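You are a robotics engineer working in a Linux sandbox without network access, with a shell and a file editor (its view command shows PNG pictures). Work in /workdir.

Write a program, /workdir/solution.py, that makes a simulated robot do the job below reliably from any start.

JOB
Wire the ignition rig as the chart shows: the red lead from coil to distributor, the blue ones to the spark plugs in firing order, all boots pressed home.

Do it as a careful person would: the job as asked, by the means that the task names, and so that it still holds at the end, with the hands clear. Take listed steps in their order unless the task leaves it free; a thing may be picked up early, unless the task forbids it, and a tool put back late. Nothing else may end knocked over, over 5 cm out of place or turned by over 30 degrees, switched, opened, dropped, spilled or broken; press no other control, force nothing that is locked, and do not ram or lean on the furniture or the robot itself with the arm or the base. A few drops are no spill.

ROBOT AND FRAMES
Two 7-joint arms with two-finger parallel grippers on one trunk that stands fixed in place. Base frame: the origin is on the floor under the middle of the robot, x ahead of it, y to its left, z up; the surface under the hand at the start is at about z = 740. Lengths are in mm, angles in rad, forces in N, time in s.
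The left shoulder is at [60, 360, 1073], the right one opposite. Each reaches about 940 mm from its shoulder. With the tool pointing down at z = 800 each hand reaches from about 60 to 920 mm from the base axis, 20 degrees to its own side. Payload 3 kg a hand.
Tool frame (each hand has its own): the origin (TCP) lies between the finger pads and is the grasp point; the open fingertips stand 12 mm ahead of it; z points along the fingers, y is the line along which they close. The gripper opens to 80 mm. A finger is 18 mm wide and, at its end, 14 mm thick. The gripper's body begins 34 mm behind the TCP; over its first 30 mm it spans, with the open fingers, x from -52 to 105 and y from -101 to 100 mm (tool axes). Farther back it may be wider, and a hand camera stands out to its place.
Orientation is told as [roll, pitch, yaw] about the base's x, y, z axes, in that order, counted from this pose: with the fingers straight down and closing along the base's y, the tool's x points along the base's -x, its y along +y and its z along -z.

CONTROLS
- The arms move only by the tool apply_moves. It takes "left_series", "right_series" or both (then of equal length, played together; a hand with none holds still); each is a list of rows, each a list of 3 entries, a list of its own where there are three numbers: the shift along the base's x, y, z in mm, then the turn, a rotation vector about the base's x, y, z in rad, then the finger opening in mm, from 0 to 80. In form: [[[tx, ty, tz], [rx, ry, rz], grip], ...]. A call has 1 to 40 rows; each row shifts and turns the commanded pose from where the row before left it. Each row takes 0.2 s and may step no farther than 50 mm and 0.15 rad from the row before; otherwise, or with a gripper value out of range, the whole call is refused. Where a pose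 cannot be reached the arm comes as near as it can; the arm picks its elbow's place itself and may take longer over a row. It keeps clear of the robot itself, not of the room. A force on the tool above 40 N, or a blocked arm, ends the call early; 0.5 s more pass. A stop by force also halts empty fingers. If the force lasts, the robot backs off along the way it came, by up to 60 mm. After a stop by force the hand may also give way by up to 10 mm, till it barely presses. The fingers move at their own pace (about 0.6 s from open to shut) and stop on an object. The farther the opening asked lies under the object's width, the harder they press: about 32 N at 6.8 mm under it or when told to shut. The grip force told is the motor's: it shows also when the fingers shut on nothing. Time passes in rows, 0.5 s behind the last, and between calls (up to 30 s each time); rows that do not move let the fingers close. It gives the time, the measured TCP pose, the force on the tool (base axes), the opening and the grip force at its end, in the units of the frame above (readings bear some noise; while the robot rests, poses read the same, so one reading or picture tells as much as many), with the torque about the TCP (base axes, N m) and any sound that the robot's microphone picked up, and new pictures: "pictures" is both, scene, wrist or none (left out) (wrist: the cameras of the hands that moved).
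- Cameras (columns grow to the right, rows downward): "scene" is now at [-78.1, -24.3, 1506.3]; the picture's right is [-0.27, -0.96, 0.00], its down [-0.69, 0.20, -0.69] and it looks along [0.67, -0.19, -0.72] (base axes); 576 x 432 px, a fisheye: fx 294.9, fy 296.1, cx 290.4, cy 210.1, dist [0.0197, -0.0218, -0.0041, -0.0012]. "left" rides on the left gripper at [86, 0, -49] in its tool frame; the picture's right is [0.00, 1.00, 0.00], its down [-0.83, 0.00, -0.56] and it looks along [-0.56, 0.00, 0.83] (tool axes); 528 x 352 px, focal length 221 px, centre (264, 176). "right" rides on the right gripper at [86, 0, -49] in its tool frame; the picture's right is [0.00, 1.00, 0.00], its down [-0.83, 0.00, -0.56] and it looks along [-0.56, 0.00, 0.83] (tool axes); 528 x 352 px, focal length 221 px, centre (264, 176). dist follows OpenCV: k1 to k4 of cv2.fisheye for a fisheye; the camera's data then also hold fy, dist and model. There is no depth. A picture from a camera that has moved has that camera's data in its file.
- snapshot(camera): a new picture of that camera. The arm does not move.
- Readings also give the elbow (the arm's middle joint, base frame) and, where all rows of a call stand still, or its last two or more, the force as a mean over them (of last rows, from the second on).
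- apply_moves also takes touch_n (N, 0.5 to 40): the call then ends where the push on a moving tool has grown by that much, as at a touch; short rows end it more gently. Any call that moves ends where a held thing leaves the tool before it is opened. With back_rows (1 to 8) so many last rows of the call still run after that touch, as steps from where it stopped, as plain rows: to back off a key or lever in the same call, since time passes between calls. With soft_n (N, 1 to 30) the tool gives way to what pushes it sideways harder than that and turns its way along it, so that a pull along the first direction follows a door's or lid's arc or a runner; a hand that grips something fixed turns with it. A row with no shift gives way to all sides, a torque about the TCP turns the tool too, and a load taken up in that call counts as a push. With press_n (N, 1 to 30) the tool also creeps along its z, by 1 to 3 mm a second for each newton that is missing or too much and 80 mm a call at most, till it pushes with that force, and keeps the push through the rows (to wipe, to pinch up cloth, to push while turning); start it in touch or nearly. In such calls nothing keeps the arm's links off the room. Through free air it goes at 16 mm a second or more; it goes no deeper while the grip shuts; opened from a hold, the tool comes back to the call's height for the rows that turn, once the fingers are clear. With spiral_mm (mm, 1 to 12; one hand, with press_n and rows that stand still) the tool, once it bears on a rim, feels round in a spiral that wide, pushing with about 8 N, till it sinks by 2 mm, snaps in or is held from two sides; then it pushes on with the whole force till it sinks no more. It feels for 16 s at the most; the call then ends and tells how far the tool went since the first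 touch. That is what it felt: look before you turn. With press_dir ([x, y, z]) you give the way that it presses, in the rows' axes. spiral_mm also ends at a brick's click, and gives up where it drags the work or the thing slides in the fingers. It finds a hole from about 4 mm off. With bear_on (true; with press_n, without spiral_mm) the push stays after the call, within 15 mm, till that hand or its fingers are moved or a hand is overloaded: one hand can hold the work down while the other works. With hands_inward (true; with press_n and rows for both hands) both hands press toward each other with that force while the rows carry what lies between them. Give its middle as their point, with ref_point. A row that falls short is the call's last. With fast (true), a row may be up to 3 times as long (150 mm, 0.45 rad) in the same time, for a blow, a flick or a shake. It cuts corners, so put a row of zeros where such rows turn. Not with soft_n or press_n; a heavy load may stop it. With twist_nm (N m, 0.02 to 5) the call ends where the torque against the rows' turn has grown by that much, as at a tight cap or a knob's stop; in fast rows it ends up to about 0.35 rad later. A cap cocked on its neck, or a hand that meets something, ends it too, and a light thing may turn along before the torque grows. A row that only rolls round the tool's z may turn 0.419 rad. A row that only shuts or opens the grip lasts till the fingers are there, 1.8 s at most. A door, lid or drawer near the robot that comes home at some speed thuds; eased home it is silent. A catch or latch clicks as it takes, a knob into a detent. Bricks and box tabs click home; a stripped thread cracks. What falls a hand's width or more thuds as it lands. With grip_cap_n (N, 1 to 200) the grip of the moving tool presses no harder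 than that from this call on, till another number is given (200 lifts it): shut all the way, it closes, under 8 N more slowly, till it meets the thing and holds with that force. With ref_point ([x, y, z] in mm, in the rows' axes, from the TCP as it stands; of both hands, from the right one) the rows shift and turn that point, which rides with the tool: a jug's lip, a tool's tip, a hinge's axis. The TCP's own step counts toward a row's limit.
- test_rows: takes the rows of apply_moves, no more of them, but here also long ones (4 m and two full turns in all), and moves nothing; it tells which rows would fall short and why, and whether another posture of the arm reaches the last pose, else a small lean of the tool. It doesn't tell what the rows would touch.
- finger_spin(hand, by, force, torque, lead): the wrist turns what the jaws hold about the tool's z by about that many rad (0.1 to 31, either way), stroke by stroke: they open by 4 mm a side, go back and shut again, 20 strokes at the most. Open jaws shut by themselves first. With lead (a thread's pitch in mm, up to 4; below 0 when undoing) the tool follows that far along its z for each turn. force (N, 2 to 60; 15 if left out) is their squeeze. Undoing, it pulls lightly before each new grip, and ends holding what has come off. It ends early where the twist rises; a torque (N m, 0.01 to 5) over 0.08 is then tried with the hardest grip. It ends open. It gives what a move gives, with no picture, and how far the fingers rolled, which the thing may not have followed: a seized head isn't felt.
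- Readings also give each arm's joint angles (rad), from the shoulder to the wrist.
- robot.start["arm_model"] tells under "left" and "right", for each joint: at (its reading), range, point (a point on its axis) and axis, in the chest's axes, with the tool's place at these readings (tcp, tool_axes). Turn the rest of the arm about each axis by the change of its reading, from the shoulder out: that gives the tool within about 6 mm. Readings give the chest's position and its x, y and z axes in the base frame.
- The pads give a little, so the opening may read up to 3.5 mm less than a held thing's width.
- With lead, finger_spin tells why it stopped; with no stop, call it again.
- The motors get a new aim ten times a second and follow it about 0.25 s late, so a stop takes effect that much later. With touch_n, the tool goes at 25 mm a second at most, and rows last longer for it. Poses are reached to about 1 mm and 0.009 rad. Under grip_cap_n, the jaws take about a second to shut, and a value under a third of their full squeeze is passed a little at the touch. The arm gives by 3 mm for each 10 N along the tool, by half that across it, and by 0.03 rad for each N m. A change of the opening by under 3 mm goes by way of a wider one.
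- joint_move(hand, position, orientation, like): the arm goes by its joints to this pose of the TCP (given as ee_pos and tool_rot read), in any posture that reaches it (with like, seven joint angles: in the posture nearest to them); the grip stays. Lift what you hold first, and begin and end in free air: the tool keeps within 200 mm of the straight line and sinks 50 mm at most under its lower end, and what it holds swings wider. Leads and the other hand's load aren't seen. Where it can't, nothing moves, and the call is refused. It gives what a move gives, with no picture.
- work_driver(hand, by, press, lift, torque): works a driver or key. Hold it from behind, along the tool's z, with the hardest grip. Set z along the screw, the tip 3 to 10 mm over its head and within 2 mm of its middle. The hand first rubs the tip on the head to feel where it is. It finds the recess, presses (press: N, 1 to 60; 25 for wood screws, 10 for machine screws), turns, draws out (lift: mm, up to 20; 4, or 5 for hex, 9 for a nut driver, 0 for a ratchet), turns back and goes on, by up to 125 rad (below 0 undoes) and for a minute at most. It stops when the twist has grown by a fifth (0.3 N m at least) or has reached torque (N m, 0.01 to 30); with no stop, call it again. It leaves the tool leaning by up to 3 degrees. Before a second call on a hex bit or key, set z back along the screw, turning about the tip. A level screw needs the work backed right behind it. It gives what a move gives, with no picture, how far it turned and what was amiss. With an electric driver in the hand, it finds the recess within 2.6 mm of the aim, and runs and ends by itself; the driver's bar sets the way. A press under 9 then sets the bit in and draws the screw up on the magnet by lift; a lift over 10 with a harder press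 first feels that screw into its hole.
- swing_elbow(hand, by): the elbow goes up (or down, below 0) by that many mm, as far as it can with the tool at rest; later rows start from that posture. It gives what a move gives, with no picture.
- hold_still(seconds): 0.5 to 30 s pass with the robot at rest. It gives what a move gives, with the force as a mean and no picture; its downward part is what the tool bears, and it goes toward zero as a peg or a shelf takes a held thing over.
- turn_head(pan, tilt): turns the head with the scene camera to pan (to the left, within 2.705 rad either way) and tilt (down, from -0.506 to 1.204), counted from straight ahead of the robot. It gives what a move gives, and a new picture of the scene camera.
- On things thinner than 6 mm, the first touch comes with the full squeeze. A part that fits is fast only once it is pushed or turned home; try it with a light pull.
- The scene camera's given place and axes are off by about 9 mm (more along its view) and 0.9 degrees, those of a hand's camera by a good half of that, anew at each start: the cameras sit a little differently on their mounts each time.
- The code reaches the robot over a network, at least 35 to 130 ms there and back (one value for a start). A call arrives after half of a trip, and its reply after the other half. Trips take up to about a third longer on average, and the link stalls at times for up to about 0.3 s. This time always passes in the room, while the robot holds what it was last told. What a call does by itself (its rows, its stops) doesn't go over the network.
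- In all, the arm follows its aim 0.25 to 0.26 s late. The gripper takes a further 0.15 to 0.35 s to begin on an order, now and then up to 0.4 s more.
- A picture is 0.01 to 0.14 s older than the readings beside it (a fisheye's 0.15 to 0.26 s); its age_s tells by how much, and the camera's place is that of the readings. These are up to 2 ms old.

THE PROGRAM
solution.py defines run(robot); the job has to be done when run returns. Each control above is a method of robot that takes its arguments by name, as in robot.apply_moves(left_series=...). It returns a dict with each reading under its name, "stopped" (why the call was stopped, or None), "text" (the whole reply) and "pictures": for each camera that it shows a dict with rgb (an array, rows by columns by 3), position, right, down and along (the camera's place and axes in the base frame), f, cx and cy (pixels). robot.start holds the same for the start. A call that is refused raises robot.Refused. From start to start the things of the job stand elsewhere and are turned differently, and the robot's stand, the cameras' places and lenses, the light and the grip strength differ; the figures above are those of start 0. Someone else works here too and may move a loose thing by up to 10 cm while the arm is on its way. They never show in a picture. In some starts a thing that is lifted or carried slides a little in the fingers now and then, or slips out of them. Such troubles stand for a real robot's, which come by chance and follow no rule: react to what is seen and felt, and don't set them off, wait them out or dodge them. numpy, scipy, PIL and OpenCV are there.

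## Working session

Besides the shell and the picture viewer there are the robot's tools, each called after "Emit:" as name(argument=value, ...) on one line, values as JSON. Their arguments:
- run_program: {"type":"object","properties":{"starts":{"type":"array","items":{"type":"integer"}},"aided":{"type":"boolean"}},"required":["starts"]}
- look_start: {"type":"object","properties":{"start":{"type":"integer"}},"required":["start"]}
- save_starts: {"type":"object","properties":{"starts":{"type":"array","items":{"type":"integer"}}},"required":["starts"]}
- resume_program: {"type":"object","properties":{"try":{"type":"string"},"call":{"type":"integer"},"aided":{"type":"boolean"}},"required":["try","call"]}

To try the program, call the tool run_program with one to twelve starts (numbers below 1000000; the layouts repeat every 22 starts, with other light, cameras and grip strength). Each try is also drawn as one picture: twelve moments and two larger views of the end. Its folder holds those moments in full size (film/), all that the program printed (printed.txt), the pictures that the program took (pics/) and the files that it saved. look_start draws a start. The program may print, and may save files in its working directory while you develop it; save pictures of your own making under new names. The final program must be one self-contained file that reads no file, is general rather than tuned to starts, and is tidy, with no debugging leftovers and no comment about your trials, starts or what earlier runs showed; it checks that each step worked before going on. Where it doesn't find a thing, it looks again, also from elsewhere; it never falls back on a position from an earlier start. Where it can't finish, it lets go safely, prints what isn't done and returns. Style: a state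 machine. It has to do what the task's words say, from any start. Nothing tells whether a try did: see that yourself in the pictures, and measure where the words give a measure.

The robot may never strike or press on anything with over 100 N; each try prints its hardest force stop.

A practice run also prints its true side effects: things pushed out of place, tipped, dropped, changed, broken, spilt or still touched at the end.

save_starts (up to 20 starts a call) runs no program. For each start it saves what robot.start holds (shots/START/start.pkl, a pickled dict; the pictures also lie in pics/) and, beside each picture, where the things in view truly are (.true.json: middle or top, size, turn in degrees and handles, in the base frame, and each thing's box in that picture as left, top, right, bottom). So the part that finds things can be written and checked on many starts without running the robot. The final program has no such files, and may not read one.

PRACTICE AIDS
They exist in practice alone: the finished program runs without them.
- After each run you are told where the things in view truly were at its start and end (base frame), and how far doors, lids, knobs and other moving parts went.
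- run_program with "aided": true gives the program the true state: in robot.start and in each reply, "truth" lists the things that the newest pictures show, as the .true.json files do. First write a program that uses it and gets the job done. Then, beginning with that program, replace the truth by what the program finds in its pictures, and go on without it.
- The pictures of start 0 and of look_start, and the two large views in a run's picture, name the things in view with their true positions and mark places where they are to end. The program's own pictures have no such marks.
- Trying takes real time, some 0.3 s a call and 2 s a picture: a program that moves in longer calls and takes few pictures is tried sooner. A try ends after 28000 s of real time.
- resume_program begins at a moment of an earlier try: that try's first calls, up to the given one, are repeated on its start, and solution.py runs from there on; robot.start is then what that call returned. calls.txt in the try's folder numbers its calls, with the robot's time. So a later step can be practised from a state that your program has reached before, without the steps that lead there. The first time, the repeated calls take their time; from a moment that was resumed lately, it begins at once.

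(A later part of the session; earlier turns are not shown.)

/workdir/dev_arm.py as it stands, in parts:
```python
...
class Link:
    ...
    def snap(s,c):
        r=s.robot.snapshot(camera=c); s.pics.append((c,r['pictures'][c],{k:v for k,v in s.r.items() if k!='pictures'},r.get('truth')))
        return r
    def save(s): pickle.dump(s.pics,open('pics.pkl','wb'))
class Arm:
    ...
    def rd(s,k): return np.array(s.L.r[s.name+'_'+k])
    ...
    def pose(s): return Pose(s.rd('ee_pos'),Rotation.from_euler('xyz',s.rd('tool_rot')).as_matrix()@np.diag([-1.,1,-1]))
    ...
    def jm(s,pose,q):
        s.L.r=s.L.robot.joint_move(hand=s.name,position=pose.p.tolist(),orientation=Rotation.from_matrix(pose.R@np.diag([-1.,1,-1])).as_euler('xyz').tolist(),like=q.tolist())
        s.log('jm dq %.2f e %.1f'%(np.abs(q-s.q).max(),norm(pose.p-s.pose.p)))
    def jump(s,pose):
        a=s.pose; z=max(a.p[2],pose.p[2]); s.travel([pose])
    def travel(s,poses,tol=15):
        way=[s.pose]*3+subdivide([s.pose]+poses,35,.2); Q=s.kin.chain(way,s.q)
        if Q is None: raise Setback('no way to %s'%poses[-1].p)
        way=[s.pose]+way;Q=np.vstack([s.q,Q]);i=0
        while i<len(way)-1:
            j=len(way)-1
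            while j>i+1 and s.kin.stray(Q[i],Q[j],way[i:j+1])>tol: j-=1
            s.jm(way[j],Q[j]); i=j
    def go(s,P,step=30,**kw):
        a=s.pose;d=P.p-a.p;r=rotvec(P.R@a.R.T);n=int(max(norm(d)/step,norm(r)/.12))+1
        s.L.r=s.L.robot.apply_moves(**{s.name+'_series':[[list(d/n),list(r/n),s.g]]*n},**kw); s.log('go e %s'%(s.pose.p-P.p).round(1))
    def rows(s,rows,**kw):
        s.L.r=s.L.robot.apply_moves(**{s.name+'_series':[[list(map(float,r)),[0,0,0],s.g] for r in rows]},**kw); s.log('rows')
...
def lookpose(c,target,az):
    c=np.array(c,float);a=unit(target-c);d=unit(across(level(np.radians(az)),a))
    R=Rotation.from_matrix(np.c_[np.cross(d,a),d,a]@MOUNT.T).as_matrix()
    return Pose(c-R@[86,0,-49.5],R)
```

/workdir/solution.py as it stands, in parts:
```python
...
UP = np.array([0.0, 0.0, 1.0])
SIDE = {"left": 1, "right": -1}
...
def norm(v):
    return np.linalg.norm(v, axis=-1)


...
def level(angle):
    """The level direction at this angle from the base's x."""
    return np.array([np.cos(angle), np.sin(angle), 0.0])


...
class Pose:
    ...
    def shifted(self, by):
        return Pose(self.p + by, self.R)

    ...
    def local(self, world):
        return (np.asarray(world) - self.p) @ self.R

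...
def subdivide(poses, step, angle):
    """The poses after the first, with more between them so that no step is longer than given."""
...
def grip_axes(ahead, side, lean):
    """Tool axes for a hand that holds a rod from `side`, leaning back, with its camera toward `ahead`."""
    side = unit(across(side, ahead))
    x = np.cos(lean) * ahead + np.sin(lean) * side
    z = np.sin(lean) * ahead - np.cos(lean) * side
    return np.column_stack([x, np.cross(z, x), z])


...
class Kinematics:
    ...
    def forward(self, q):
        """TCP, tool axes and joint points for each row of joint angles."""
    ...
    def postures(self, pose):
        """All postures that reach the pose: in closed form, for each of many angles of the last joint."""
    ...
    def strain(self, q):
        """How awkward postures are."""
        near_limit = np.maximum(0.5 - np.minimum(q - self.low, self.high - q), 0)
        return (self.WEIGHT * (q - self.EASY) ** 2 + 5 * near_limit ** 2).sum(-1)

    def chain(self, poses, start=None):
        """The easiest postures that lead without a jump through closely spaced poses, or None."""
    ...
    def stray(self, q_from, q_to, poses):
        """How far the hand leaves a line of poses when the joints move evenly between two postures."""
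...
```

```bash
cd /workdir && ls && cat src/10_head.py src/20_kin.py
```

```text
base.py
col.py
coll.py
dev_arm.py
dev_run.py
kin.py
map.py
mont.py
ov.py
pics
runs
shots
solution.py
src
start0
tri.py
v
zoom.py
"""Wires the ignition rig: red lead from coil to distributor, blue leads as the chart shows.

Lengths are in mm, angles in rad, forces in N, all in the robot's base frame unless named otherwise.
"""
import itertools
from dataclasses import dataclass

import cv2
import numpy as np
from scipy import ndimage
from scipy.optimize import least_squares, linear_sum_assignment
from scipy.spatial import cKDTree
from scipy.spatial.transform import Rotation

TABLE = 740.0
UP = np.array([0.0, 0.0, 1.0])
SIDE = {"left": 1, "right": -1}


class Setback(Exception):
    """A step did not work; the state machine looks again and tries anew."""


# ---------------------------------------------------------------- geometry

def norm(v):
    return np.linalg.norm(v, axis=-1)


def unit(v):
    v = np.asarray(v, float)
    return v / np.maximum(norm(v), 1e-9)[..., None]


def level(angle):
    """The level direction at this angle from the base's x."""
    return np.array([np.cos(angle), np.sin(angle), 0.0])


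def turn(rotvec):
    return Rotation.from_rotvec(rotvec).as_matrix()


def rotvec(matrix):
    return Rotation.from_matrix(matrix).as_rotvec()


def across(v, axis):
    """The part of v at right angles to a unit axis."""
    return v - np.sum(v * axis, -1, keepdims=True) * axis


@dataclass
class Pose:
    p: np.ndarray
    R: np.ndarray

    def shifted(self, by):
        return Pose(self.p + by, self.R)

    def world(self, local):
        return np.asarray(local) @ self.R.T + self.p

    def local(self, world):
        return (np.asarray(world) - self.p) @ self.R

    def toward(self, other, share):
        return Pose(self.p + share * (other.p - self.p), turn(share * rotvec(other.R @ self.R.T)) @ self.R)

    def gap(self, other):
        return norm(other.p - self.p), norm(rotvec(other.R @ self.R.T))


def subdivide(poses, step, angle):
    """The poses after the first, with more between them so that no step is longer than given."""
    out = []
    for a, b in zip(poses, poses[1:]):
        shift, swing = a.gap(b)
        n = int(max(shift / step, swing / angle)) + 1
        out += [a.toward(b, (i + 1) / n) for i in range(n)]
    return out


def grip_axes(ahead, side, lean):
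    """Tool axes for a hand that holds a rod from `side`, leaning back, with its camera toward `ahead`."""
    side = unit(across(side, ahead))
    x = np.cos(lean) * ahead + np.sin(lean) * side
    z = np.sin(lean) * ahead - np.cos(lean) * side
    return np.column_stack([x, np.cross(z, x), z])


# ---------------------------------------------------------------- arm postures

def angle_about(axis, a, b):
    """The turn about the axis that brings a toward b."""
    a, b = across(a, axis), across(b, axis)
    return np.arctan2(np.cross(a, b) @ axis, np.sum(a * b, -1))


def angles_about_two(outer, inner, a, b, branch):
    """Turns about two crossing axes, the inner one first, that bring a to b, and where there are such."""
    cos = outer @ inner
    s = (b @ outer - cos * (a @ inner)) / (1 - cos ** 2)
    t = (a @ inner - cos * (b @ outer)) / (1 - cos ** 2)
    rest = (1 - s ** 2 - t ** 2 - 2 * s * t * cos) / (1 - cos ** 2)
    between = np.outer(s, outer) + np.outer(t, inner) + np.outer(branch * np.sqrt(np.abs(rest)), np.cross(outer, inner))
    return angle_about(outer, between, b), angle_about(inner, a, between), rest >= 0


class Kinematics:
    """One arm's joints, worked out for many postures at once."""

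    EASY = np.array([0.2, 0.3, 0.0, 1.9, 0.4, 1.1, -1.6])
    WEIGHT = np.array([0.15, 0.1, 0.5, 0.05, 0.12, 0.25, 0.08])

    def __init__(self, model, chest):
        self.at = np.array(model["at"])
        self.low, self.high = np.array(model["range"]).T
        self.points = chest.world(model["point"])
        self.axes = unit(np.array(model["axis"]) @ chest.R.T)
        self.tool = Pose(chest.world(model["tcp"]), chest.R @ np.array(model["tool_axes"]).T)
        self.skew = [np.cross(np.eye(3), axis) for axis in self.axes]

    def spin(self, joint, by):
        K, by = self.skew[joint], by[:, None, None]
        return np.eye(3) + np.sin(by) * K + (1 - np.cos(by)) * (K @ K)

    def forward(self, q):
        """TCP, tool axes and joint points for each row of joint angles."""
        R, t, points = np.tile(np.eye(3), (len(q), 1, 1)), np.zeros((len(q), 3)), []
        for joint, point in enumerate(self.points):
            points.append(R @ point + t)
            R = R @ self.spin(joint, q[:, joint] - self.at[joint])
            t = points[-1] - R @ point
        return R @ self.tool.p + t, R @ self.tool.R, np.stack(points, 1)

    def postures(self, pose):
        """All postures that reach the pose: in closed form, for each of many angles of the last joint."""
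        last, wrist_branch, shoulder_branch = (a.ravel() for a in np.meshgrid(
            np.arange(self.low[6] + 0.11, self.high[6] - 0.1, 0.025) - self.at[6], (1, -1), (1, -1)))
        shoulder, elbow, wrist, flange = self.points[[0, 3, 4, 6]]
        axes, moved = self.axes, pose.R @ self.tool.R.T
        R = moved @ self.spin(6, -last)
        span = shoulder - (pose.p + moved @ (flange - self.tool.p) + R @ (wrist - flange))
        upper, fore = norm(shoulder - elbow), norm(wrist - elbow)
        cos = (upper ** 2 + fore ** 2 - norm(span) ** 2) / (2 * upper * fore)
        bent = angle_about(axes[3], wrist - elbow, shoulder - elbow)
        q4 = bent - np.sign(bent) * np.arccos(np.clip(cos, -1, 1))
        seen_from_forearm = unit(elbow + self.spin(3, -q4) @ (shoulder - elbow) - wrist)
        seen_from_hand = unit(np.einsum("nji,nj->ni", R, span))
        q5, q6, wrist_ok = angles_about_two(axes[4], axes[5], seen_from_hand, seen_from_forearm, wrist_branch)
        R = R @ self.spin(5, -q6) @ self.spin(4, -q5) @ self.spin(3, -q4)
        q1, q2, shoulder_ok = angles_about_two(axes[0], axes[1], axes[2], R @ axes[2], shoulder_branch)
        q3 = angle_about(axes[2], axes[3], self.spin(1, -q2) @ self.spin(0, -q1) @ R @ axes[3])
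        q = self.low + (np.column_stack([q1, q2, q3, q4, q5, q6, last]) + self.at - self.low) % (2 * np.pi)
        inside = np.minimum(q - self.low, self.high - q).min(1) > 0.1
        return q[(np.abs(cos) < 1) & wrist_ok & shoulder_ok & inside & (q[:, 3] > 0.6) & (np.abs(q[:, 2]) < 1.9)]

    def strain(self, q):
        """How awkward postures are."""
        near_limit = np.maximum(0.5 - np.minimum(q - self.low, self.high - q), 0)
        return (self.WEIGHT * (q - self.EASY) ** 2 + 5 * near_limit ** 2).sum(-1)

    def chain(self, poses, start=None):
        """The easiest postures that lead without a jump through closely spaced poses, or None."""
        layers = [] if start is None else [np.array([start])]
        cost, links = np.zeros(1), []
        for pose in poses:
            q = self.postures(pose)
            if len(q) and layers:
                step = np.abs(q[:, None] - layers[-1])
                total = cost + np.where(step.max(2) < 0.7, 6 * (step ** 2).sum(2), np.inf)
                keep = np.isfinite(total.min(1))
                q, cost = q[keep], total.min(1)[keep]
                links.append(total.argmin(1)[keep])
            if not len(q):
                return None
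            cost = cost + self.strain(q)
            layers.append(q)
        picks = [int(cost.argmin())]
        for link in reversed(links):
            picks.insert(0, link[picks[0]])
        return np.array([layer[i] for layer, i in zip(layers, picks)])[-len(poses):]

    def stray(self, q_from, q_to, poses):
        """How far the hand leaves a line of poses when the joints move evenly between two postures."""
        p, R, _ = self.forward(np.linspace(q_from, q_to, 4 * len(poses)))
        marks = np.array([[0, 0, 0], [0, 50, 0], [50, 0, 0]])
        line = np.array([pose.world(marks) for pose in poses])
        line = np.concatenate(np.linspace(line[:-1], line[1:], 9))
        way = p[:, None] + marks @ R.transpose(0, 2, 1)
        apart = norm(way[:, None] - line).max(2)
        return max(apart.min(0).max(), apart.min(1).max())
```

```bash
cd /workdir && cat dev_arm.py dev_run.py map.py coll.py mont.py zoom.py
```

```text
import pickle,time
class Link:
    def __init__(s,robot): s.robot=robot; s.r=robot.start; s.pics=[]
    def snap(s,c):
        r=s.robot.snapshot(camera=c); s.pics.append((c,r['pictures'][c],{k:v for k,v in s.r.items() if k!='pictures'},r.get('truth')))
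        return r
    def save(s): pickle.dump(s.pics,open('pics.pkl','wb'))
class Arm:
    def __init__(s,L,name):
        s.L=L;s.name=name;s.side=SIDE[name];s.g=80
        s.kin=Kinematics(L.r['arm_model'][name],Pose(np.array(L.r['chest position']),np.array(L.r['chest axes']).T))
    def rd(s,k): return np.array(s.L.r[s.name+'_'+k])
    @property
    def pose(s): return Pose(s.rd('ee_pos'),Rotation.from_euler('xyz',s.rd('tool_rot')).as_matrix()@np.diag([-1.,1,-1]))
    @property
    def q(s): return s.rd('joint angles')
    def log(s,t):
        r=s.L.r
        print('%.0f'%r['time_s'],s.name[0],t,s.rd('ee_pos'),'F',s.rd('force'),'w',s.rd('width'),s.q.round(1),(r['stopped'] or '')[:90],r.get('heard',''))
    def jm(s,pose,q):
        s.L.r=s.L.robot.joint_move(hand=s.name,position=pose.p.tolist(),orientation=Rotation.from_matrix(pose.R@np.diag([-1.,1,-1])).as_euler('xyz').tolist(),like=q.tolist())
        s.log('jm dq %.2f e %.1f'%(np.abs(q-s.q).max(),norm(pose.p-s.pose.p)))
    def jump(s,pose):
        a=s.pose; z=max(a.p[2],pose.p[2]); s.travel([pose])
    def travel(s,poses,tol=15):
        way=[s.pose]*3+subdivide([s.pose]+poses,35,.2); Q=s.kin.chain(way,s.q)
        if Q is None: raise Setback('no way to %s'%poses[-1].p)
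        way=[s.pose]+way;Q=np.vstack([s.q,Q]);i=0
        while i<len(way)-1:
            j=len(way)-1
            while j>i+1 and s.kin.stray(Q[i],Q[j],way[i:j+1])>tol: j-=1
            s.jm(way[j],Q[j]); i=j
    def go(s,P,step=30,**kw):
        a=s.pose;d=P.p-a.p;r=rotvec(P.R@a.R.T);n=int(max(norm(d)/step,norm(r)/.12))+1
        s.L.r=s.L.robot.apply_moves(**{s.name+'_series':[[list(d/n),list(r/n),s.g]]*n},**kw); s.log('go e %s'%(s.pose.p-P.p).round(1))
    def rows(s,rows,**kw):
        s.L.r=s.L.robot.apply_moves(**{s.name+'_series':[[list(map(float,r)),[0,0,0],s.g] for r in rows]},**kw); s.log('rows')
MOUNT=np.array([[0,1,0],[-.8269,0,-.5623],[-.5623,0,.8269]]).T
def lookpose(c,target,az):
    c=np.array(c,float);a=unit(target-c);d=unit(across(level(np.radians(az)),a))
    R=Rotation.from_matrix(np.c_[np.cross(d,a),d,a]@MOUNT.T).as_matrix()
    return Pose(c-R@[86,0,-49.5],R)
RIG=dict(C=[657.3,-209.0,858.6],K=[619.2,-329.6,785.5],P1=[607,65.9,785],P2=[607,19.8,785],P3=[607,-26.4,785],P4=[607,-72.4,785],T1=[634.6,-186.4,858.6],T2=[634.6,-231.6,858.6],T3=[680,-186.4,858.6],T4=[680,-231.6,858.6])
RIG={k:np.array(v)+[-50,150,0] for k,v in RIG.items()}
LEAN=.72;X=level(0)
def run(robot):
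    L=Link(robot);A={h:Arm(L,h) for h in SIDE}
    def park(a): a.jump(Pose(np.array([430,a.side*450,1080]),grip_axes(level(a.side*1.2),UP,.3)))
    for a in A.values(): park(a)
    robot.turn_head(pan=-0.05,tilt=0.85)
    def boot(i,j):
        T=L.snap('scene')['truth']; k=[n for n,t in enumerate(T) if 'lead' in t['name']][i]; B=[t for t in T[k+1:k+3] if 'boot' in t['name']]
        if len(B)<2: print('hidden',B)
        t=B[min(j,len(B)-1)]; y=np.radians(t['yaw']+90);d=level(y); print('   truth',t['name'],t['centre'],t['yaw'],t['tilt'])
        return np.array(t['centre']),d*np.sign(d[0])
    def job(h,i,j,tgt,az=None):
        print('=====',tgt)
        a=A[h];o=A['left' if h=='right' else 'right'];c,d=boot(i,j);R=grip_axes(d,UP,LEAN); half=25 if tgt[0]=='P' else 18
        o.jump(lookpose(RIG['C']+[-150,o.side*330+100,200],RIG['C']+[-100,60,0],-o.side*70))
        G=Pose(np.r_[c[:2],756.5]-d*(3 if half==18 else 0),R); off=G.local(c)
        a.g=30; a.rows([[0,0,0]])
        a.jump(Pose(G.p+UP*300,grip_axes(d,UP,.2))); a.travel([G.shifted(UP*60)]); L.snap(h); a.go(G.shifted(UP*12)); a.go(G.shifted(UP*4),4); a.go(G,2)
        a.g=0; a.rows([[0,0,0]]); L.snap(h); L.snap(o.name); a.go(G.shifted(UP*50))
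        tip=RIG[tgt]
        if az is None: ax=X;R=grip_axes(X,UP,LEAN)
        else: ax=-UP;R=grip_axes(ax,level(np.radians(az)),LEAN)
        E=Pose(tip-ax*half-R@off,R)
        if az is None: a.travel([E.shifted(-40*X+10*UP)])
        else:
            Rm=grip_axes(unit(level(a.side*1.2)-UP*.5),UP,LEAN)
            a.travel([Pose(RIG['C']+[-150,a.side*40,100],Rm),Pose(tip+[-40,0,130],Rm).toward(E.shifted(UP*130),.5),E.shifted(UP*50)])
        a.go(E.shifted(-ax*14));a.go(E.shifted(-ax*8));a.go(E.shifted(-ax*3)); L.snap(h); L.snap(o.name); c2,_=boot(i,j); print('slid',(a.pose.local(c2)-off).round(1))
        depth=16 if half==18 else 28
        a.rows([ax*2]*((depth+3)//2))
        for k in range(6):
            if L.r.get('heard') or a.rd('force')@ax<-24: break
            a.rows([ax*1.5]*2)
        boot(i,j); a.rows([-ax*1.5]*3)
        a.g=24; a.rows([[0,0,0]]); P=a.pose
        a.go(P.shifted(-P.R[:,2]*30)); a.go(P.shifted(-P.R[:,2]*30+(UP if az is None else level(np.radians(az)))*40)); L.snap(h)
        a.travel([Pose(np.r_[a.pose.p[:2],1050],grip_axes(np.cross(UP,P.R[:,1]),UP,.3))]); park(a); L.snap(o.name); boot(i,j)
    try:
        job('right',4,1,'K');job('right',4,0,'C',-90)
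        job('right',3,1,'P4');job('right',3,0,'T4',-95)
        job('left',2,1,'P3');job('left',2,0,'T3',95)
        job('left',1,1,'P2');job('right',1,0,'T2',-150)
        job('left',0,1,'P1');job('left',0,0,'T1',150)
    finally: L.save()
from solution import *
import sys
class Rb: start=pickle.load(open('shots/2/start.pkl','rb'))
L=Link(Rb);a=Arm(L,sys.argv[1]);s=a.side
for cap in ([607,-109],[757,-209],[657,-9]):
  C=np.r_[cap,862]
  for tgt in ['T','P']:
    print(cap,tgt)
    for x in (-230,-150,-70):
      o=[]
      for y in ((150,50,-50,-150,-250) if s<0 else (450,350,250,150,50)):
        w=''
        for t in (-1,-.5,0,.5,1):
            G=Pose(np.array([C[0]+x,C[1]+y,756]),grip_axes(level(t),UP,.72))
            if tgt=='T':
                E=Pose(C+[23,23*s,0],grip_axes(-UP,level(s*1.62),.72));P=[G,G.shifted(UP*60),E.shifted([-120,s*40,100]),E.shifted(UP*70),E]
            else:
                E=Pose(C+[-45,-120 if s<0 else 200,-70],grip_axes(X,UP,.72));P=[G,G.shifted(UP*60),E.shifted([-60,0,10]),E]
            Q=a.kin.chain(subdivide(P,50,.25))
            w+='.' if Q is None else ('+' if Q[0,4]>0 else '-')
        o.append(w)
      print('  ',x,*o, '' if Q is None else Q[[0,-1]].round(1).tolist())
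import cv2
MOUNT=np.array([[0,1,0],[-.8269,0,-.5623],[-.5623,0,.8269]]).T
def lookpose(c,target,az):
    a=np.array(target,float)-c;a/=np.linalg.norm(a);d=hv(az);d=d-a*(a@d);d/=np.linalg.norm(d)
    R=np.c_[np.cross(d,a),d,a]@MOUNT.T
    R=Rot.from_matrix(R).as_matrix()
    return c-R@[86,0,-49.5],R
def both(b,T,g=80):
    n=1;D={}
    for h,(p,R) in T.items():
        p0,Ra=b.pose(h);D[h]=(p-p0,Rot.from_matrix(R@Ra.T).as_rotvec())
        n=max(n,int(max(np.linalg.norm(D[h][0])/45,np.linalg.norm(D[h][1])/.14))+1)
    b.r=b.robot.apply_moves(**{h+'_series':[[list(d/n),list(r/n),g]]*n+[[[0,0,0],[0,0,0],g]]*2 for h,(d,r) in D.items()})
    for h,(p,R) in T.items():
        e=np.linalg.norm(b.pose(h)[0]-p)
        if e>6 or b.r['stopped']: print(h,p.round(),'err',e,b.r['stopped'],b.r[h+'_joint angles'])
def findcap(pics):
    xs=np.arange(450,950,3.);ys=np.arange(-500,300,3.);X,Y=np.meshgrid(xs,ys,indexing='ij')
    num=0;den=0
    for p in pics:
        q=(np.stack([X,Y,0*X+825],-1)-p['position'])@np.c_[p['right'],p['down'],p['along']]
        uv=np.float32(p['f']*q[...,:2]/q[...,2:]+[p['cx']-.5,p['cy']-.5])
        im=p['rgb'].astype(np.float32);m=np.float32((im[...,0]>1.7*im[...,1])&(im[...,1]<.45*np.median(im[...,1])+10))
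        num=num+cv2.remap(m,uv,None,1);den=den+cv2.remap(0*m+1,uv,None,1)
    m=num/np.maximum(den,1);r=np.hypot(*np.mgrid[-22:23,-22:23])*3
    k=(r<38)/np.sum(r<38)-((r>52)&(r<66))/np.sum((r>52)&(r<66))
    s=cv2.filter2D(m,-1,k);i=np.unravel_index(s.argmax(),s.shape)
    return np.array([X[i],Y[i],858.6]),s[i]
def run(robot):
    b=B(robot);S={'left':1,'right':-1}
    both(b,{h:(np.array([500,330*s,1100]),Rof([0,0,-1.57*s])) for h,s in S.items()})
    robot.turn_head(pan=-0.05,tilt=0.85); b.snap('scene')
    P=[]
    for ys in [(260,-60),(60,-280)]:
        both(b,{h:lookpose(np.array([540,y,1130]),[510,y,740],170*s) for (h,s),y in zip(S.items(),ys)})
        P+=[b.snap(h)['pictures'][h] for h in S]
    c,sc=findcap(P); print('cap',c,sc)
    for h in ['right','left']:
        s=S[h];o='left' if h=='right' else 'right'
        T={o:lookpose(np.array([540,-380*s,1130]),[510,-380*s,740],-170*s)}
        for off,aim,az in [([-30,0,165],[0,0,0],170),([0,50,150],[0,0,0],130),([-20,0,150],[-60,0,0],90),([-60,40,180],[0,-30,0],50)]:
            T[h]=lookpose(c+np.array(off)*[1,s,1],c+np.array(aim)*[1,s,1],az*s); both(b,T);b.snap(h);T={}
        t=c+([-40,-120,-73] if s<0 else [-50,205,-73])
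        both(b,{h:lookpose(t+[-20,0,240],t,110*s)});b.snap(h)
        both(b,{h:lookpose(t+[0,0,160],t,175*s)});b.snap(h)
        both(b,{h:lookpose(t+[-100,0,300],t+[-100,0,0],175*s)},20);b.snap(h)
    b.save()
import cv2,sys,numpy as np
def mont(files,out,cols=3,scale=1,labels=None):
    ims=[]
    for i,f in enumerate(files):
        im=cv2.imread(f) if isinstance(f,str) else f.copy()
        if scale!=1: im=cv2.resize(im,None,fx=scale,fy=scale,interpolation=cv2.INTER_CUBIC)
        if labels: cv2.putText(im,str(labels[i]),(5,18),0,0.6,(0,255,0),2)
        ims.append(im)
    h=max(i.shape[0] for i in ims);w=max(i.shape[1] for i in ims)
    rows=(len(ims)+cols-1)//cols
    M=np.zeros((rows*h,cols*w,3),np.uint8)
    for i,im in enumerate(ims): M[i//cols*h:i//cols*h+im.shape[0],i%cols*w:i%cols*w+im.shape[1]]=im
    cv2.imwrite(out,M)
if __name__=='__main__':
    mont(sys.argv[4:],sys.argv[1],int(sys.argv[2]),float(sys.argv[3]),[f.split('/')[-1][:-4] for f in sys.argv[4:]])
import cv2,sys,numpy as np
def zoom(f,x0,y0,x1,y1,s,grid=10):
    im=cv2.imread(f) if isinstance(f,str) else f
    im=cv2.resize(im[y0:y1,x0:x1],None,fx=s,fy=s,interpolation=cv2.INTER_CUBIC)
    if grid:
        for x in range((x0//grid+1)*grid,x1,grid):
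            X=int((x-x0+.5)*s); cv2.line(im,(X,0),(X,6),(0,255,0)); 
            if x%(2*grid)==0: cv2.putText(im,str(x),(X-12,18),0,.4,(0,255,0))
        for y in range((y0//grid+1)*grid,y1,grid):
            Y=int((y-y0+.5)*s); cv2.line(im,(0,Y),(6,Y),(0,255,0)); 
            if y%(2*grid)==0: cv2.putText(im,str(y),(8,Y+4),0,.4,(0,255,0))
    return im
def gam(im,g=0.55): return (255*(im/255.)**g).astype(np.uint8)
```

View /workdir/start0/pics/000_scene.png

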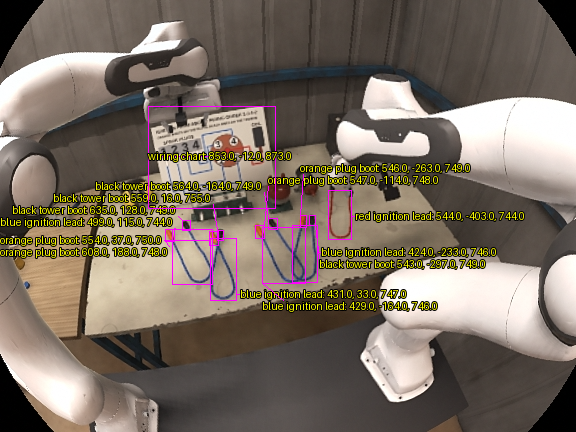

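```bash
cd /workdir && ls runs runs/007_start0 runs/007_start0/pics runs/004_start0/pics v | head -150; python3 mont.py v/m1.png 3 1 $(ls runs/007_start1/pics/*.png | sed -n '4,15p')
```

```text
runs:
002_start0
004_start0
005_start0
006_start0
007_start0
007_start1
007_start4
008_start2
009_start2

runs/004_start0/pics:
000_left.json
000_left.png
000_right.json
000_right.png
000_scene.json
000_scene.png
003_scene.json
003_scene.png
005_right.json
005_right.png
007_right.json
007_right.png
010_right.json
010_right.png
012_right.json
012_right.png
014_right.json
014_right.png
017_right.json
017_right.png
019_right.json
019_right.png
021_right.json
021_right.png
024_right.json
024_right.png
026_right.json
026_right.png
028_right.json
028_right.png
031_right.json
031_right.png
033_right.json
033_right.png
036_right.json
036_right.png
038_right.json
038_right.png
040_right.json
040_right.png

runs/007_start0:
calls.txt
film
film.png
pics
pics.pkl
printed.txt
solution.py

runs/007_start0/pics:
000_left.json
000_left.png
000_right.json
000_right.png
000_scene.json
000_scene.png
002_scene.json
002_scene.png
003_scene.json
003_scene.png
005_left.json
005_left.png
006_right.json
006_right.png
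009_left.json
009_left.png
010_right.json
010_right.png
012_right.json
012_right.png
015_right.json
015_right.png
017_right.json
017_right.png
019_right.json
019_right.png
021_right.json
021_right.png
024_right.json
024_right.png
026_right.json
026_right.png
029_left.json
029_left.png
031_left.json
031_left.png
033_left.json
033_left.png
036_left.json
036_left.png
038_left.json
038_left.png
040_left.json
040_left.png
043_left.json
043_left.png

v:
a.png
b.png
c.png
left0.png
left1.png
right0.png
right1.png
scene0.png
scene1.png
```

View /workdir/v/m1.png

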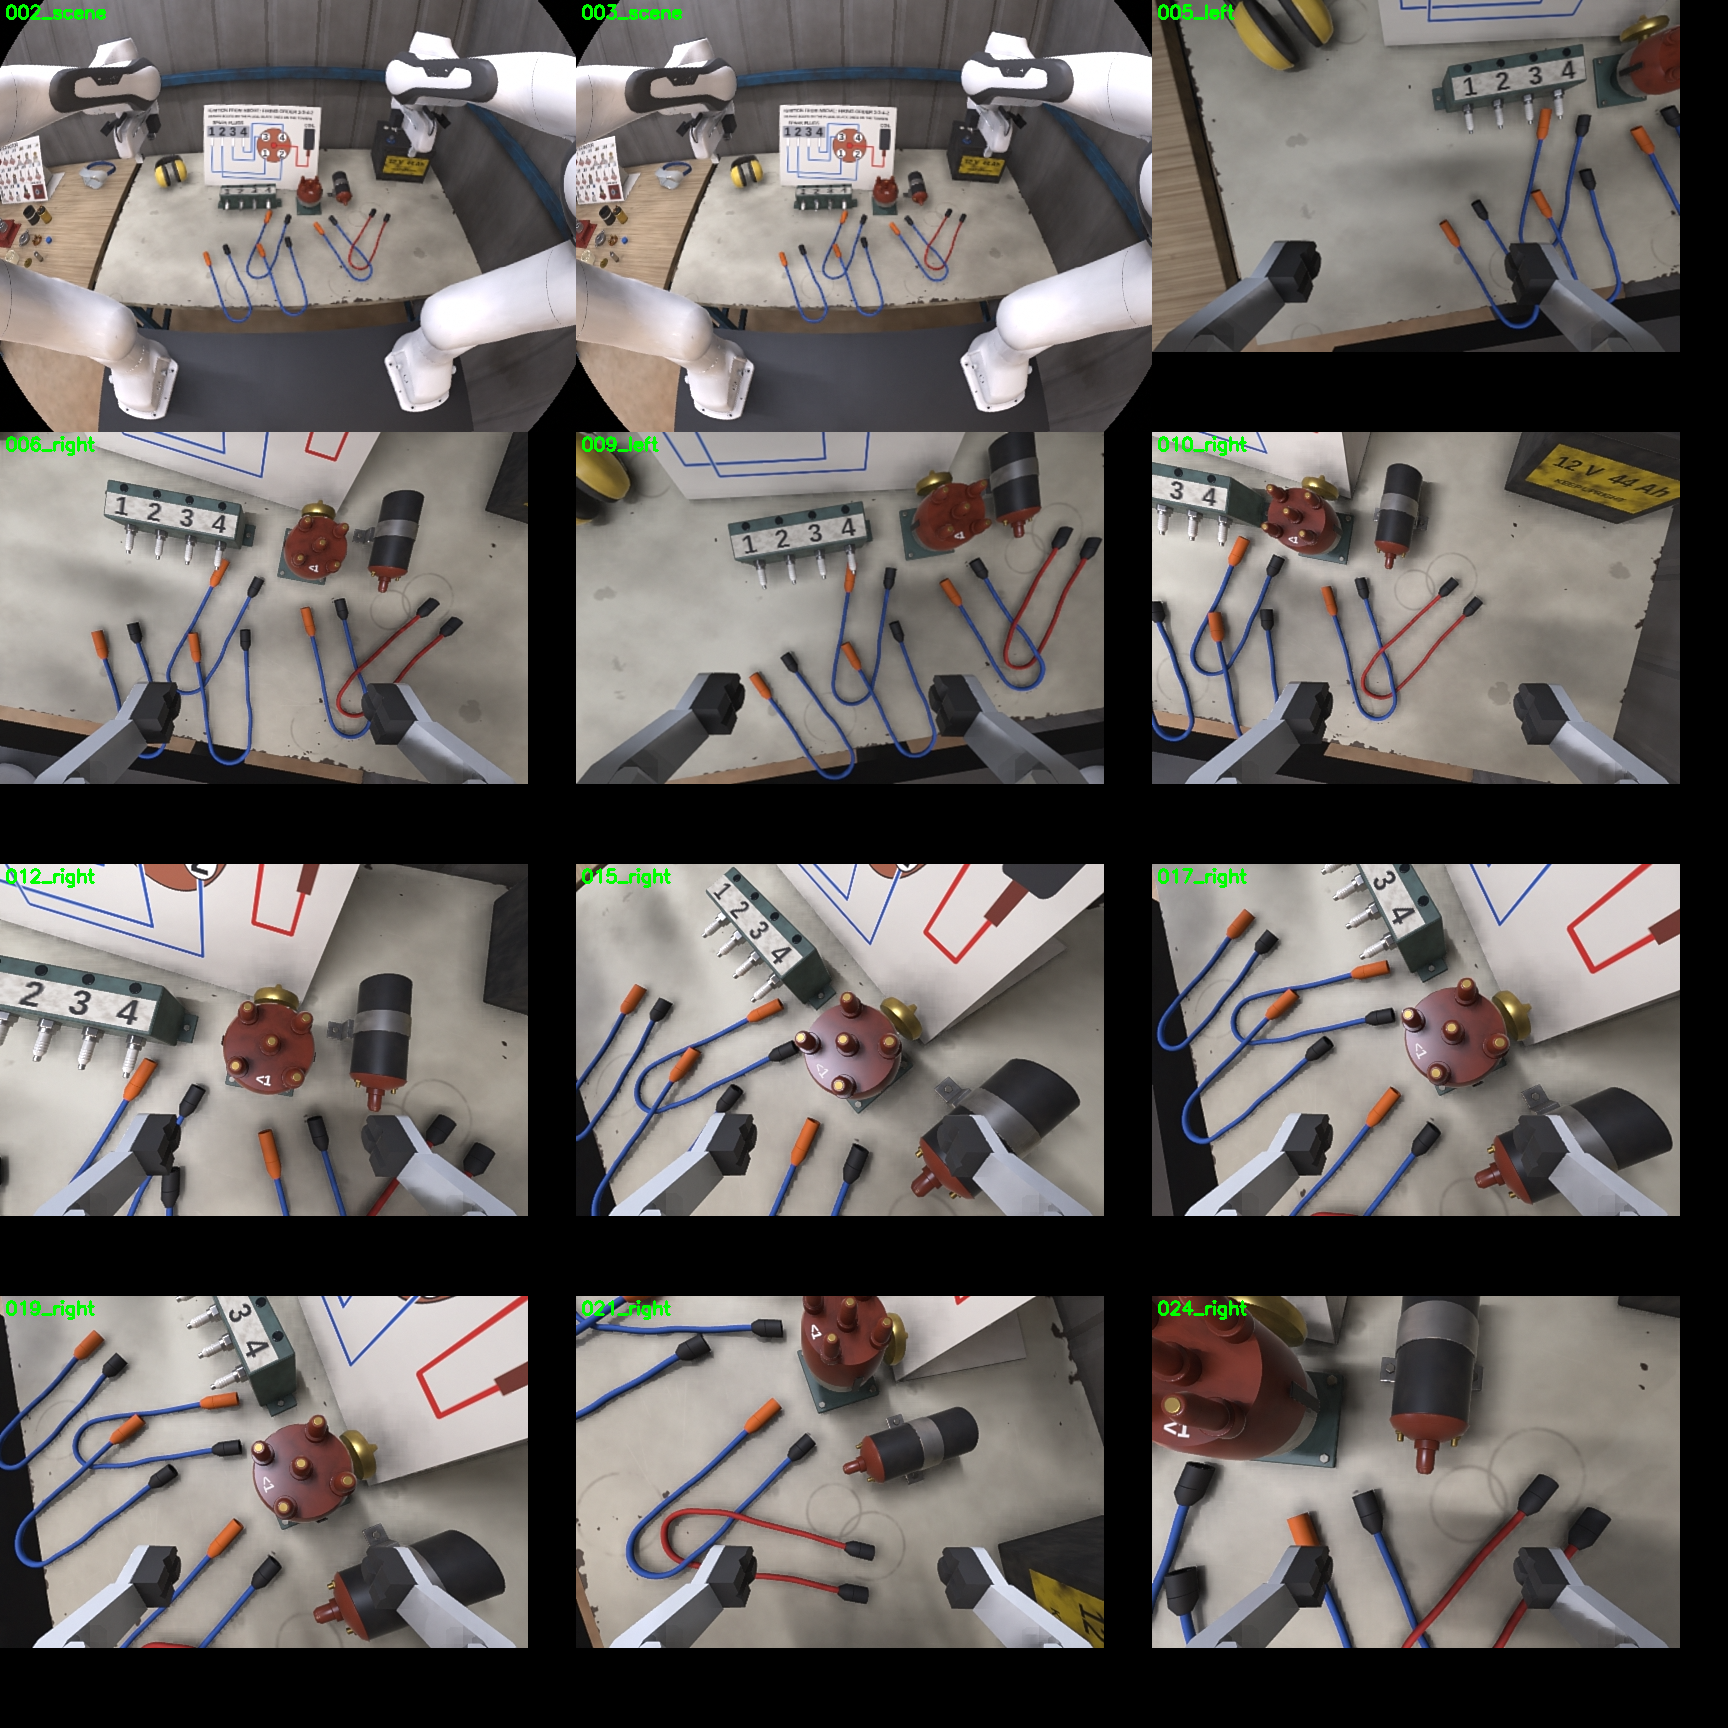

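```bash
cd /workdir && python3 - <<'E'
import re
s=open('dev_arm.py').read()
s=s.replace('''    def jump(s,pose):
        a=s.pose; z=max(a.p[2],pose.p[2]); s.travel([pose])
''','''    def jump(s,pose):
        Q=s.kin.postures(pose); q=Q[(s.kin.strain(Q)+.1*((Q-s.q)**2).sum(1)).argmin()]; s.transit(q)
    def transit(s,q):
        q0=s.q; n=int(np.abs(q-q0).max()/.9)+1; n=max(n,2); t=np.linspace(0,1,4*n+1)[:,None]
        rng=np.random.default_rng(0); D=rng.normal(size=(400,7))*np.linspace(0,.8,400)[:,None]
        Q=q0+t*(q-q0)+4*t*(1-t)*D[:,None]
        p,R,J=s.kin.forward(Q.reshape(-1,7))
        H=p[:,None]+np.array([[0,0,12],[0,100,-40],[0,-100,-40],[100,0,-40],[0,100,-100],[0,-100,-100]])@R.transpose(0,2,1)
        low=np.minimum(H[...,2].min(1),J[:,4:,2].min(1)-70).reshape(400,-1)
        floor=min(low[0,0],low[0,-1],1040)-10
        P=p.reshape(400,-1,3)
        cost=np.maximum(floor-low,0).max(1)*.2+norm(np.diff(P,axis=1)).sum(1)/400+norm(D)*.5+100*(np.minimum(Q-s.kin.low,s.kin.high-Q).min((1,2))<.05)
        k=cost.argmin(); print('transit',k,'low',low[k].min().round(),floor.round(),'box',P[k].min(0).round(),P[k].max(0).round())
        R=R.reshape(400,-1,3,3)
        for i in range(4,4*n+1,4):
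            s.jm(Pose(P[k,i],R[k,i]),Q[k,i])
    def follow(s,way,Q,tol=15):
        i=0
        while i<len(way)-1:
            j=len(way)-1
            while j>i+1 and s.kin.stray(Q[i],Q[j],way[i:j+1])>tol: j-=1
            s.jm(way[j],Q[j]); i=j
''')
open('dev_arm.py','w').write(s)
E
cat > dev_run.py <<'E'
RIG=dict(C=[657.3,-209.0,858.6],K=[619.2,-329.6,785.5],P1=[607,65.9,785],P2=[607,19.8,785],P3=[607,-26.4,785],P4=[607,-72.4,785],T1=[634.6,-186.4,858.6],T2=[634.6,-231.6,858.6],T3=[680,-186.4,858.6],T4=[680,-231.6,858.6])
RIG={k:np.array(v)+[-50,150,0] for k,v in RIG.items()}
LEAN=.72;X=level(0)
def run(robot):
    L=Link(robot);A={h:Arm(L,h) for h in SIDE}
    def park(a): a.jump(Pose(np.array([430,a.side*450,1080]),grip_axes(level(a.side*1.2),UP,.3)))
    for a in A.values(): park(a)
    robot.turn_head(pan=-0.05,tilt=0.85)
    def boot(i,j):
        T=L.snap('scene')['truth']; k=[n for n,t in enumerate(T) if 'lead' in t['name']][i]; B=[t for t in T[k+1:k+3] if 'boot' in t['name']]
        if len(B)<2: print('hidden',B)
        t=B[min(j,len(B)-1)]; y=np.radians(t['yaw']+90);d=level(y); print('   truth',t['name'],t['centre'],t['yaw'],t['tilt'])
        return np.array(t['centre']),d*np.sign(d[0])
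    def job(h,i,j,tgt,az=None):
        print('=====',tgt)
        a=A[h];o=A['left' if h=='right' else 'right'];c,d=boot(i,j);R=grip_axes(d,UP,LEAN); half=25 if tgt[0]=='P' else 18
        o.jump(lookpose(RIG['C']+[-150,o.side*330+100,260],RIG['C']+[-100,60,0],-o.side*70+180))
        G=Pose(np.r_[c[:2],756.5]-d*(3 if half==18 else 0),R); off=G.local(c)
        a.g=30; a.rows([[0,0,0]])
        tip=RIG[tgt]
        if az is None: ax=X;R=grip_axes(X,UP,LEAN)
        else: ax=-UP;R=grip_axes(ax,level(np.radians(az)),LEAN)
        E=Pose(tip-ax*half-R@off,R)
        if az is None: carry=[E.shifted(-40*X+10*UP)]
        else: carry=[E.shifted([-120,a.side*40,80]),E.shifted(UP*50)]
        W1=subdivide([G.shifted(UP*330),G.shifted(UP*50)],35,.2);W2=subdivide([G.shifted(UP*50)]+carry,35,.2)
        Q=a.kin.chain(W1+W2); a.transit(Q[0]); a.follow(W1,Q)
        L.snap(h); a.jm(G.shifted(UP*10),a.q); a.go(G.shifted(UP*4),4); a.go(G,2)
        a.g=0; a.rows([[0,0,0]]); L.snap(h); L.snap(o.name); a.go(G.shifted(UP*50))
        a.follow([a.pose]+W2,Q[len(W1)-1:])
        a.go(E.shifted(-ax*14));a.go(E.shifted(-ax*8));a.go(E.shifted(-ax*3)); L.snap(h); L.snap(o.name); c2,_=boot(i,j); print('slid',(a.pose.local(c2)-off).round(1))
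        depth=16 if half==18 else 28
        a.rows([ax*2]*((depth+3)//2))
        for k in range(6):
            if a.L.r.get('heard') or a.rd('force')@ax<-24: break
            a.rows([ax*1.5]*2)
        boot(i,j); a.rows([-ax*1.5]*3)
        a.g=24; a.rows([[0,0,0]]); P=a.pose
        a.go(P.shifted(-P.R[:,2]*30)); a.go(P.shifted(-P.R[:,2]*30+(UP if az is None else level(np.radians(az)))*40)); L.snap(h)
        a.travel([Pose(np.r_[a.pose.p[:2],1070],P.R)]); park(a); L.snap(o.name); boot(i,j)
    try:
        job('right',4,1,'K');job('right',4,0,'C',-90)
        job('right',3,1,'P4');job('right',3,0,'T4',-95)
        job('left',2,1,'P3');job('left',2,0,'T3',95)
        job('left',1,1,'P2');job('right',1,0,'T2',-150)
        job('left',0,1,'P1');job('left',0,0,'T1',150)
    finally: L.save(); print(list(L.r))
E
cat src/10* src/20* dev_arm.py dev_run.py > solution.py
```

```text
(no output)
```

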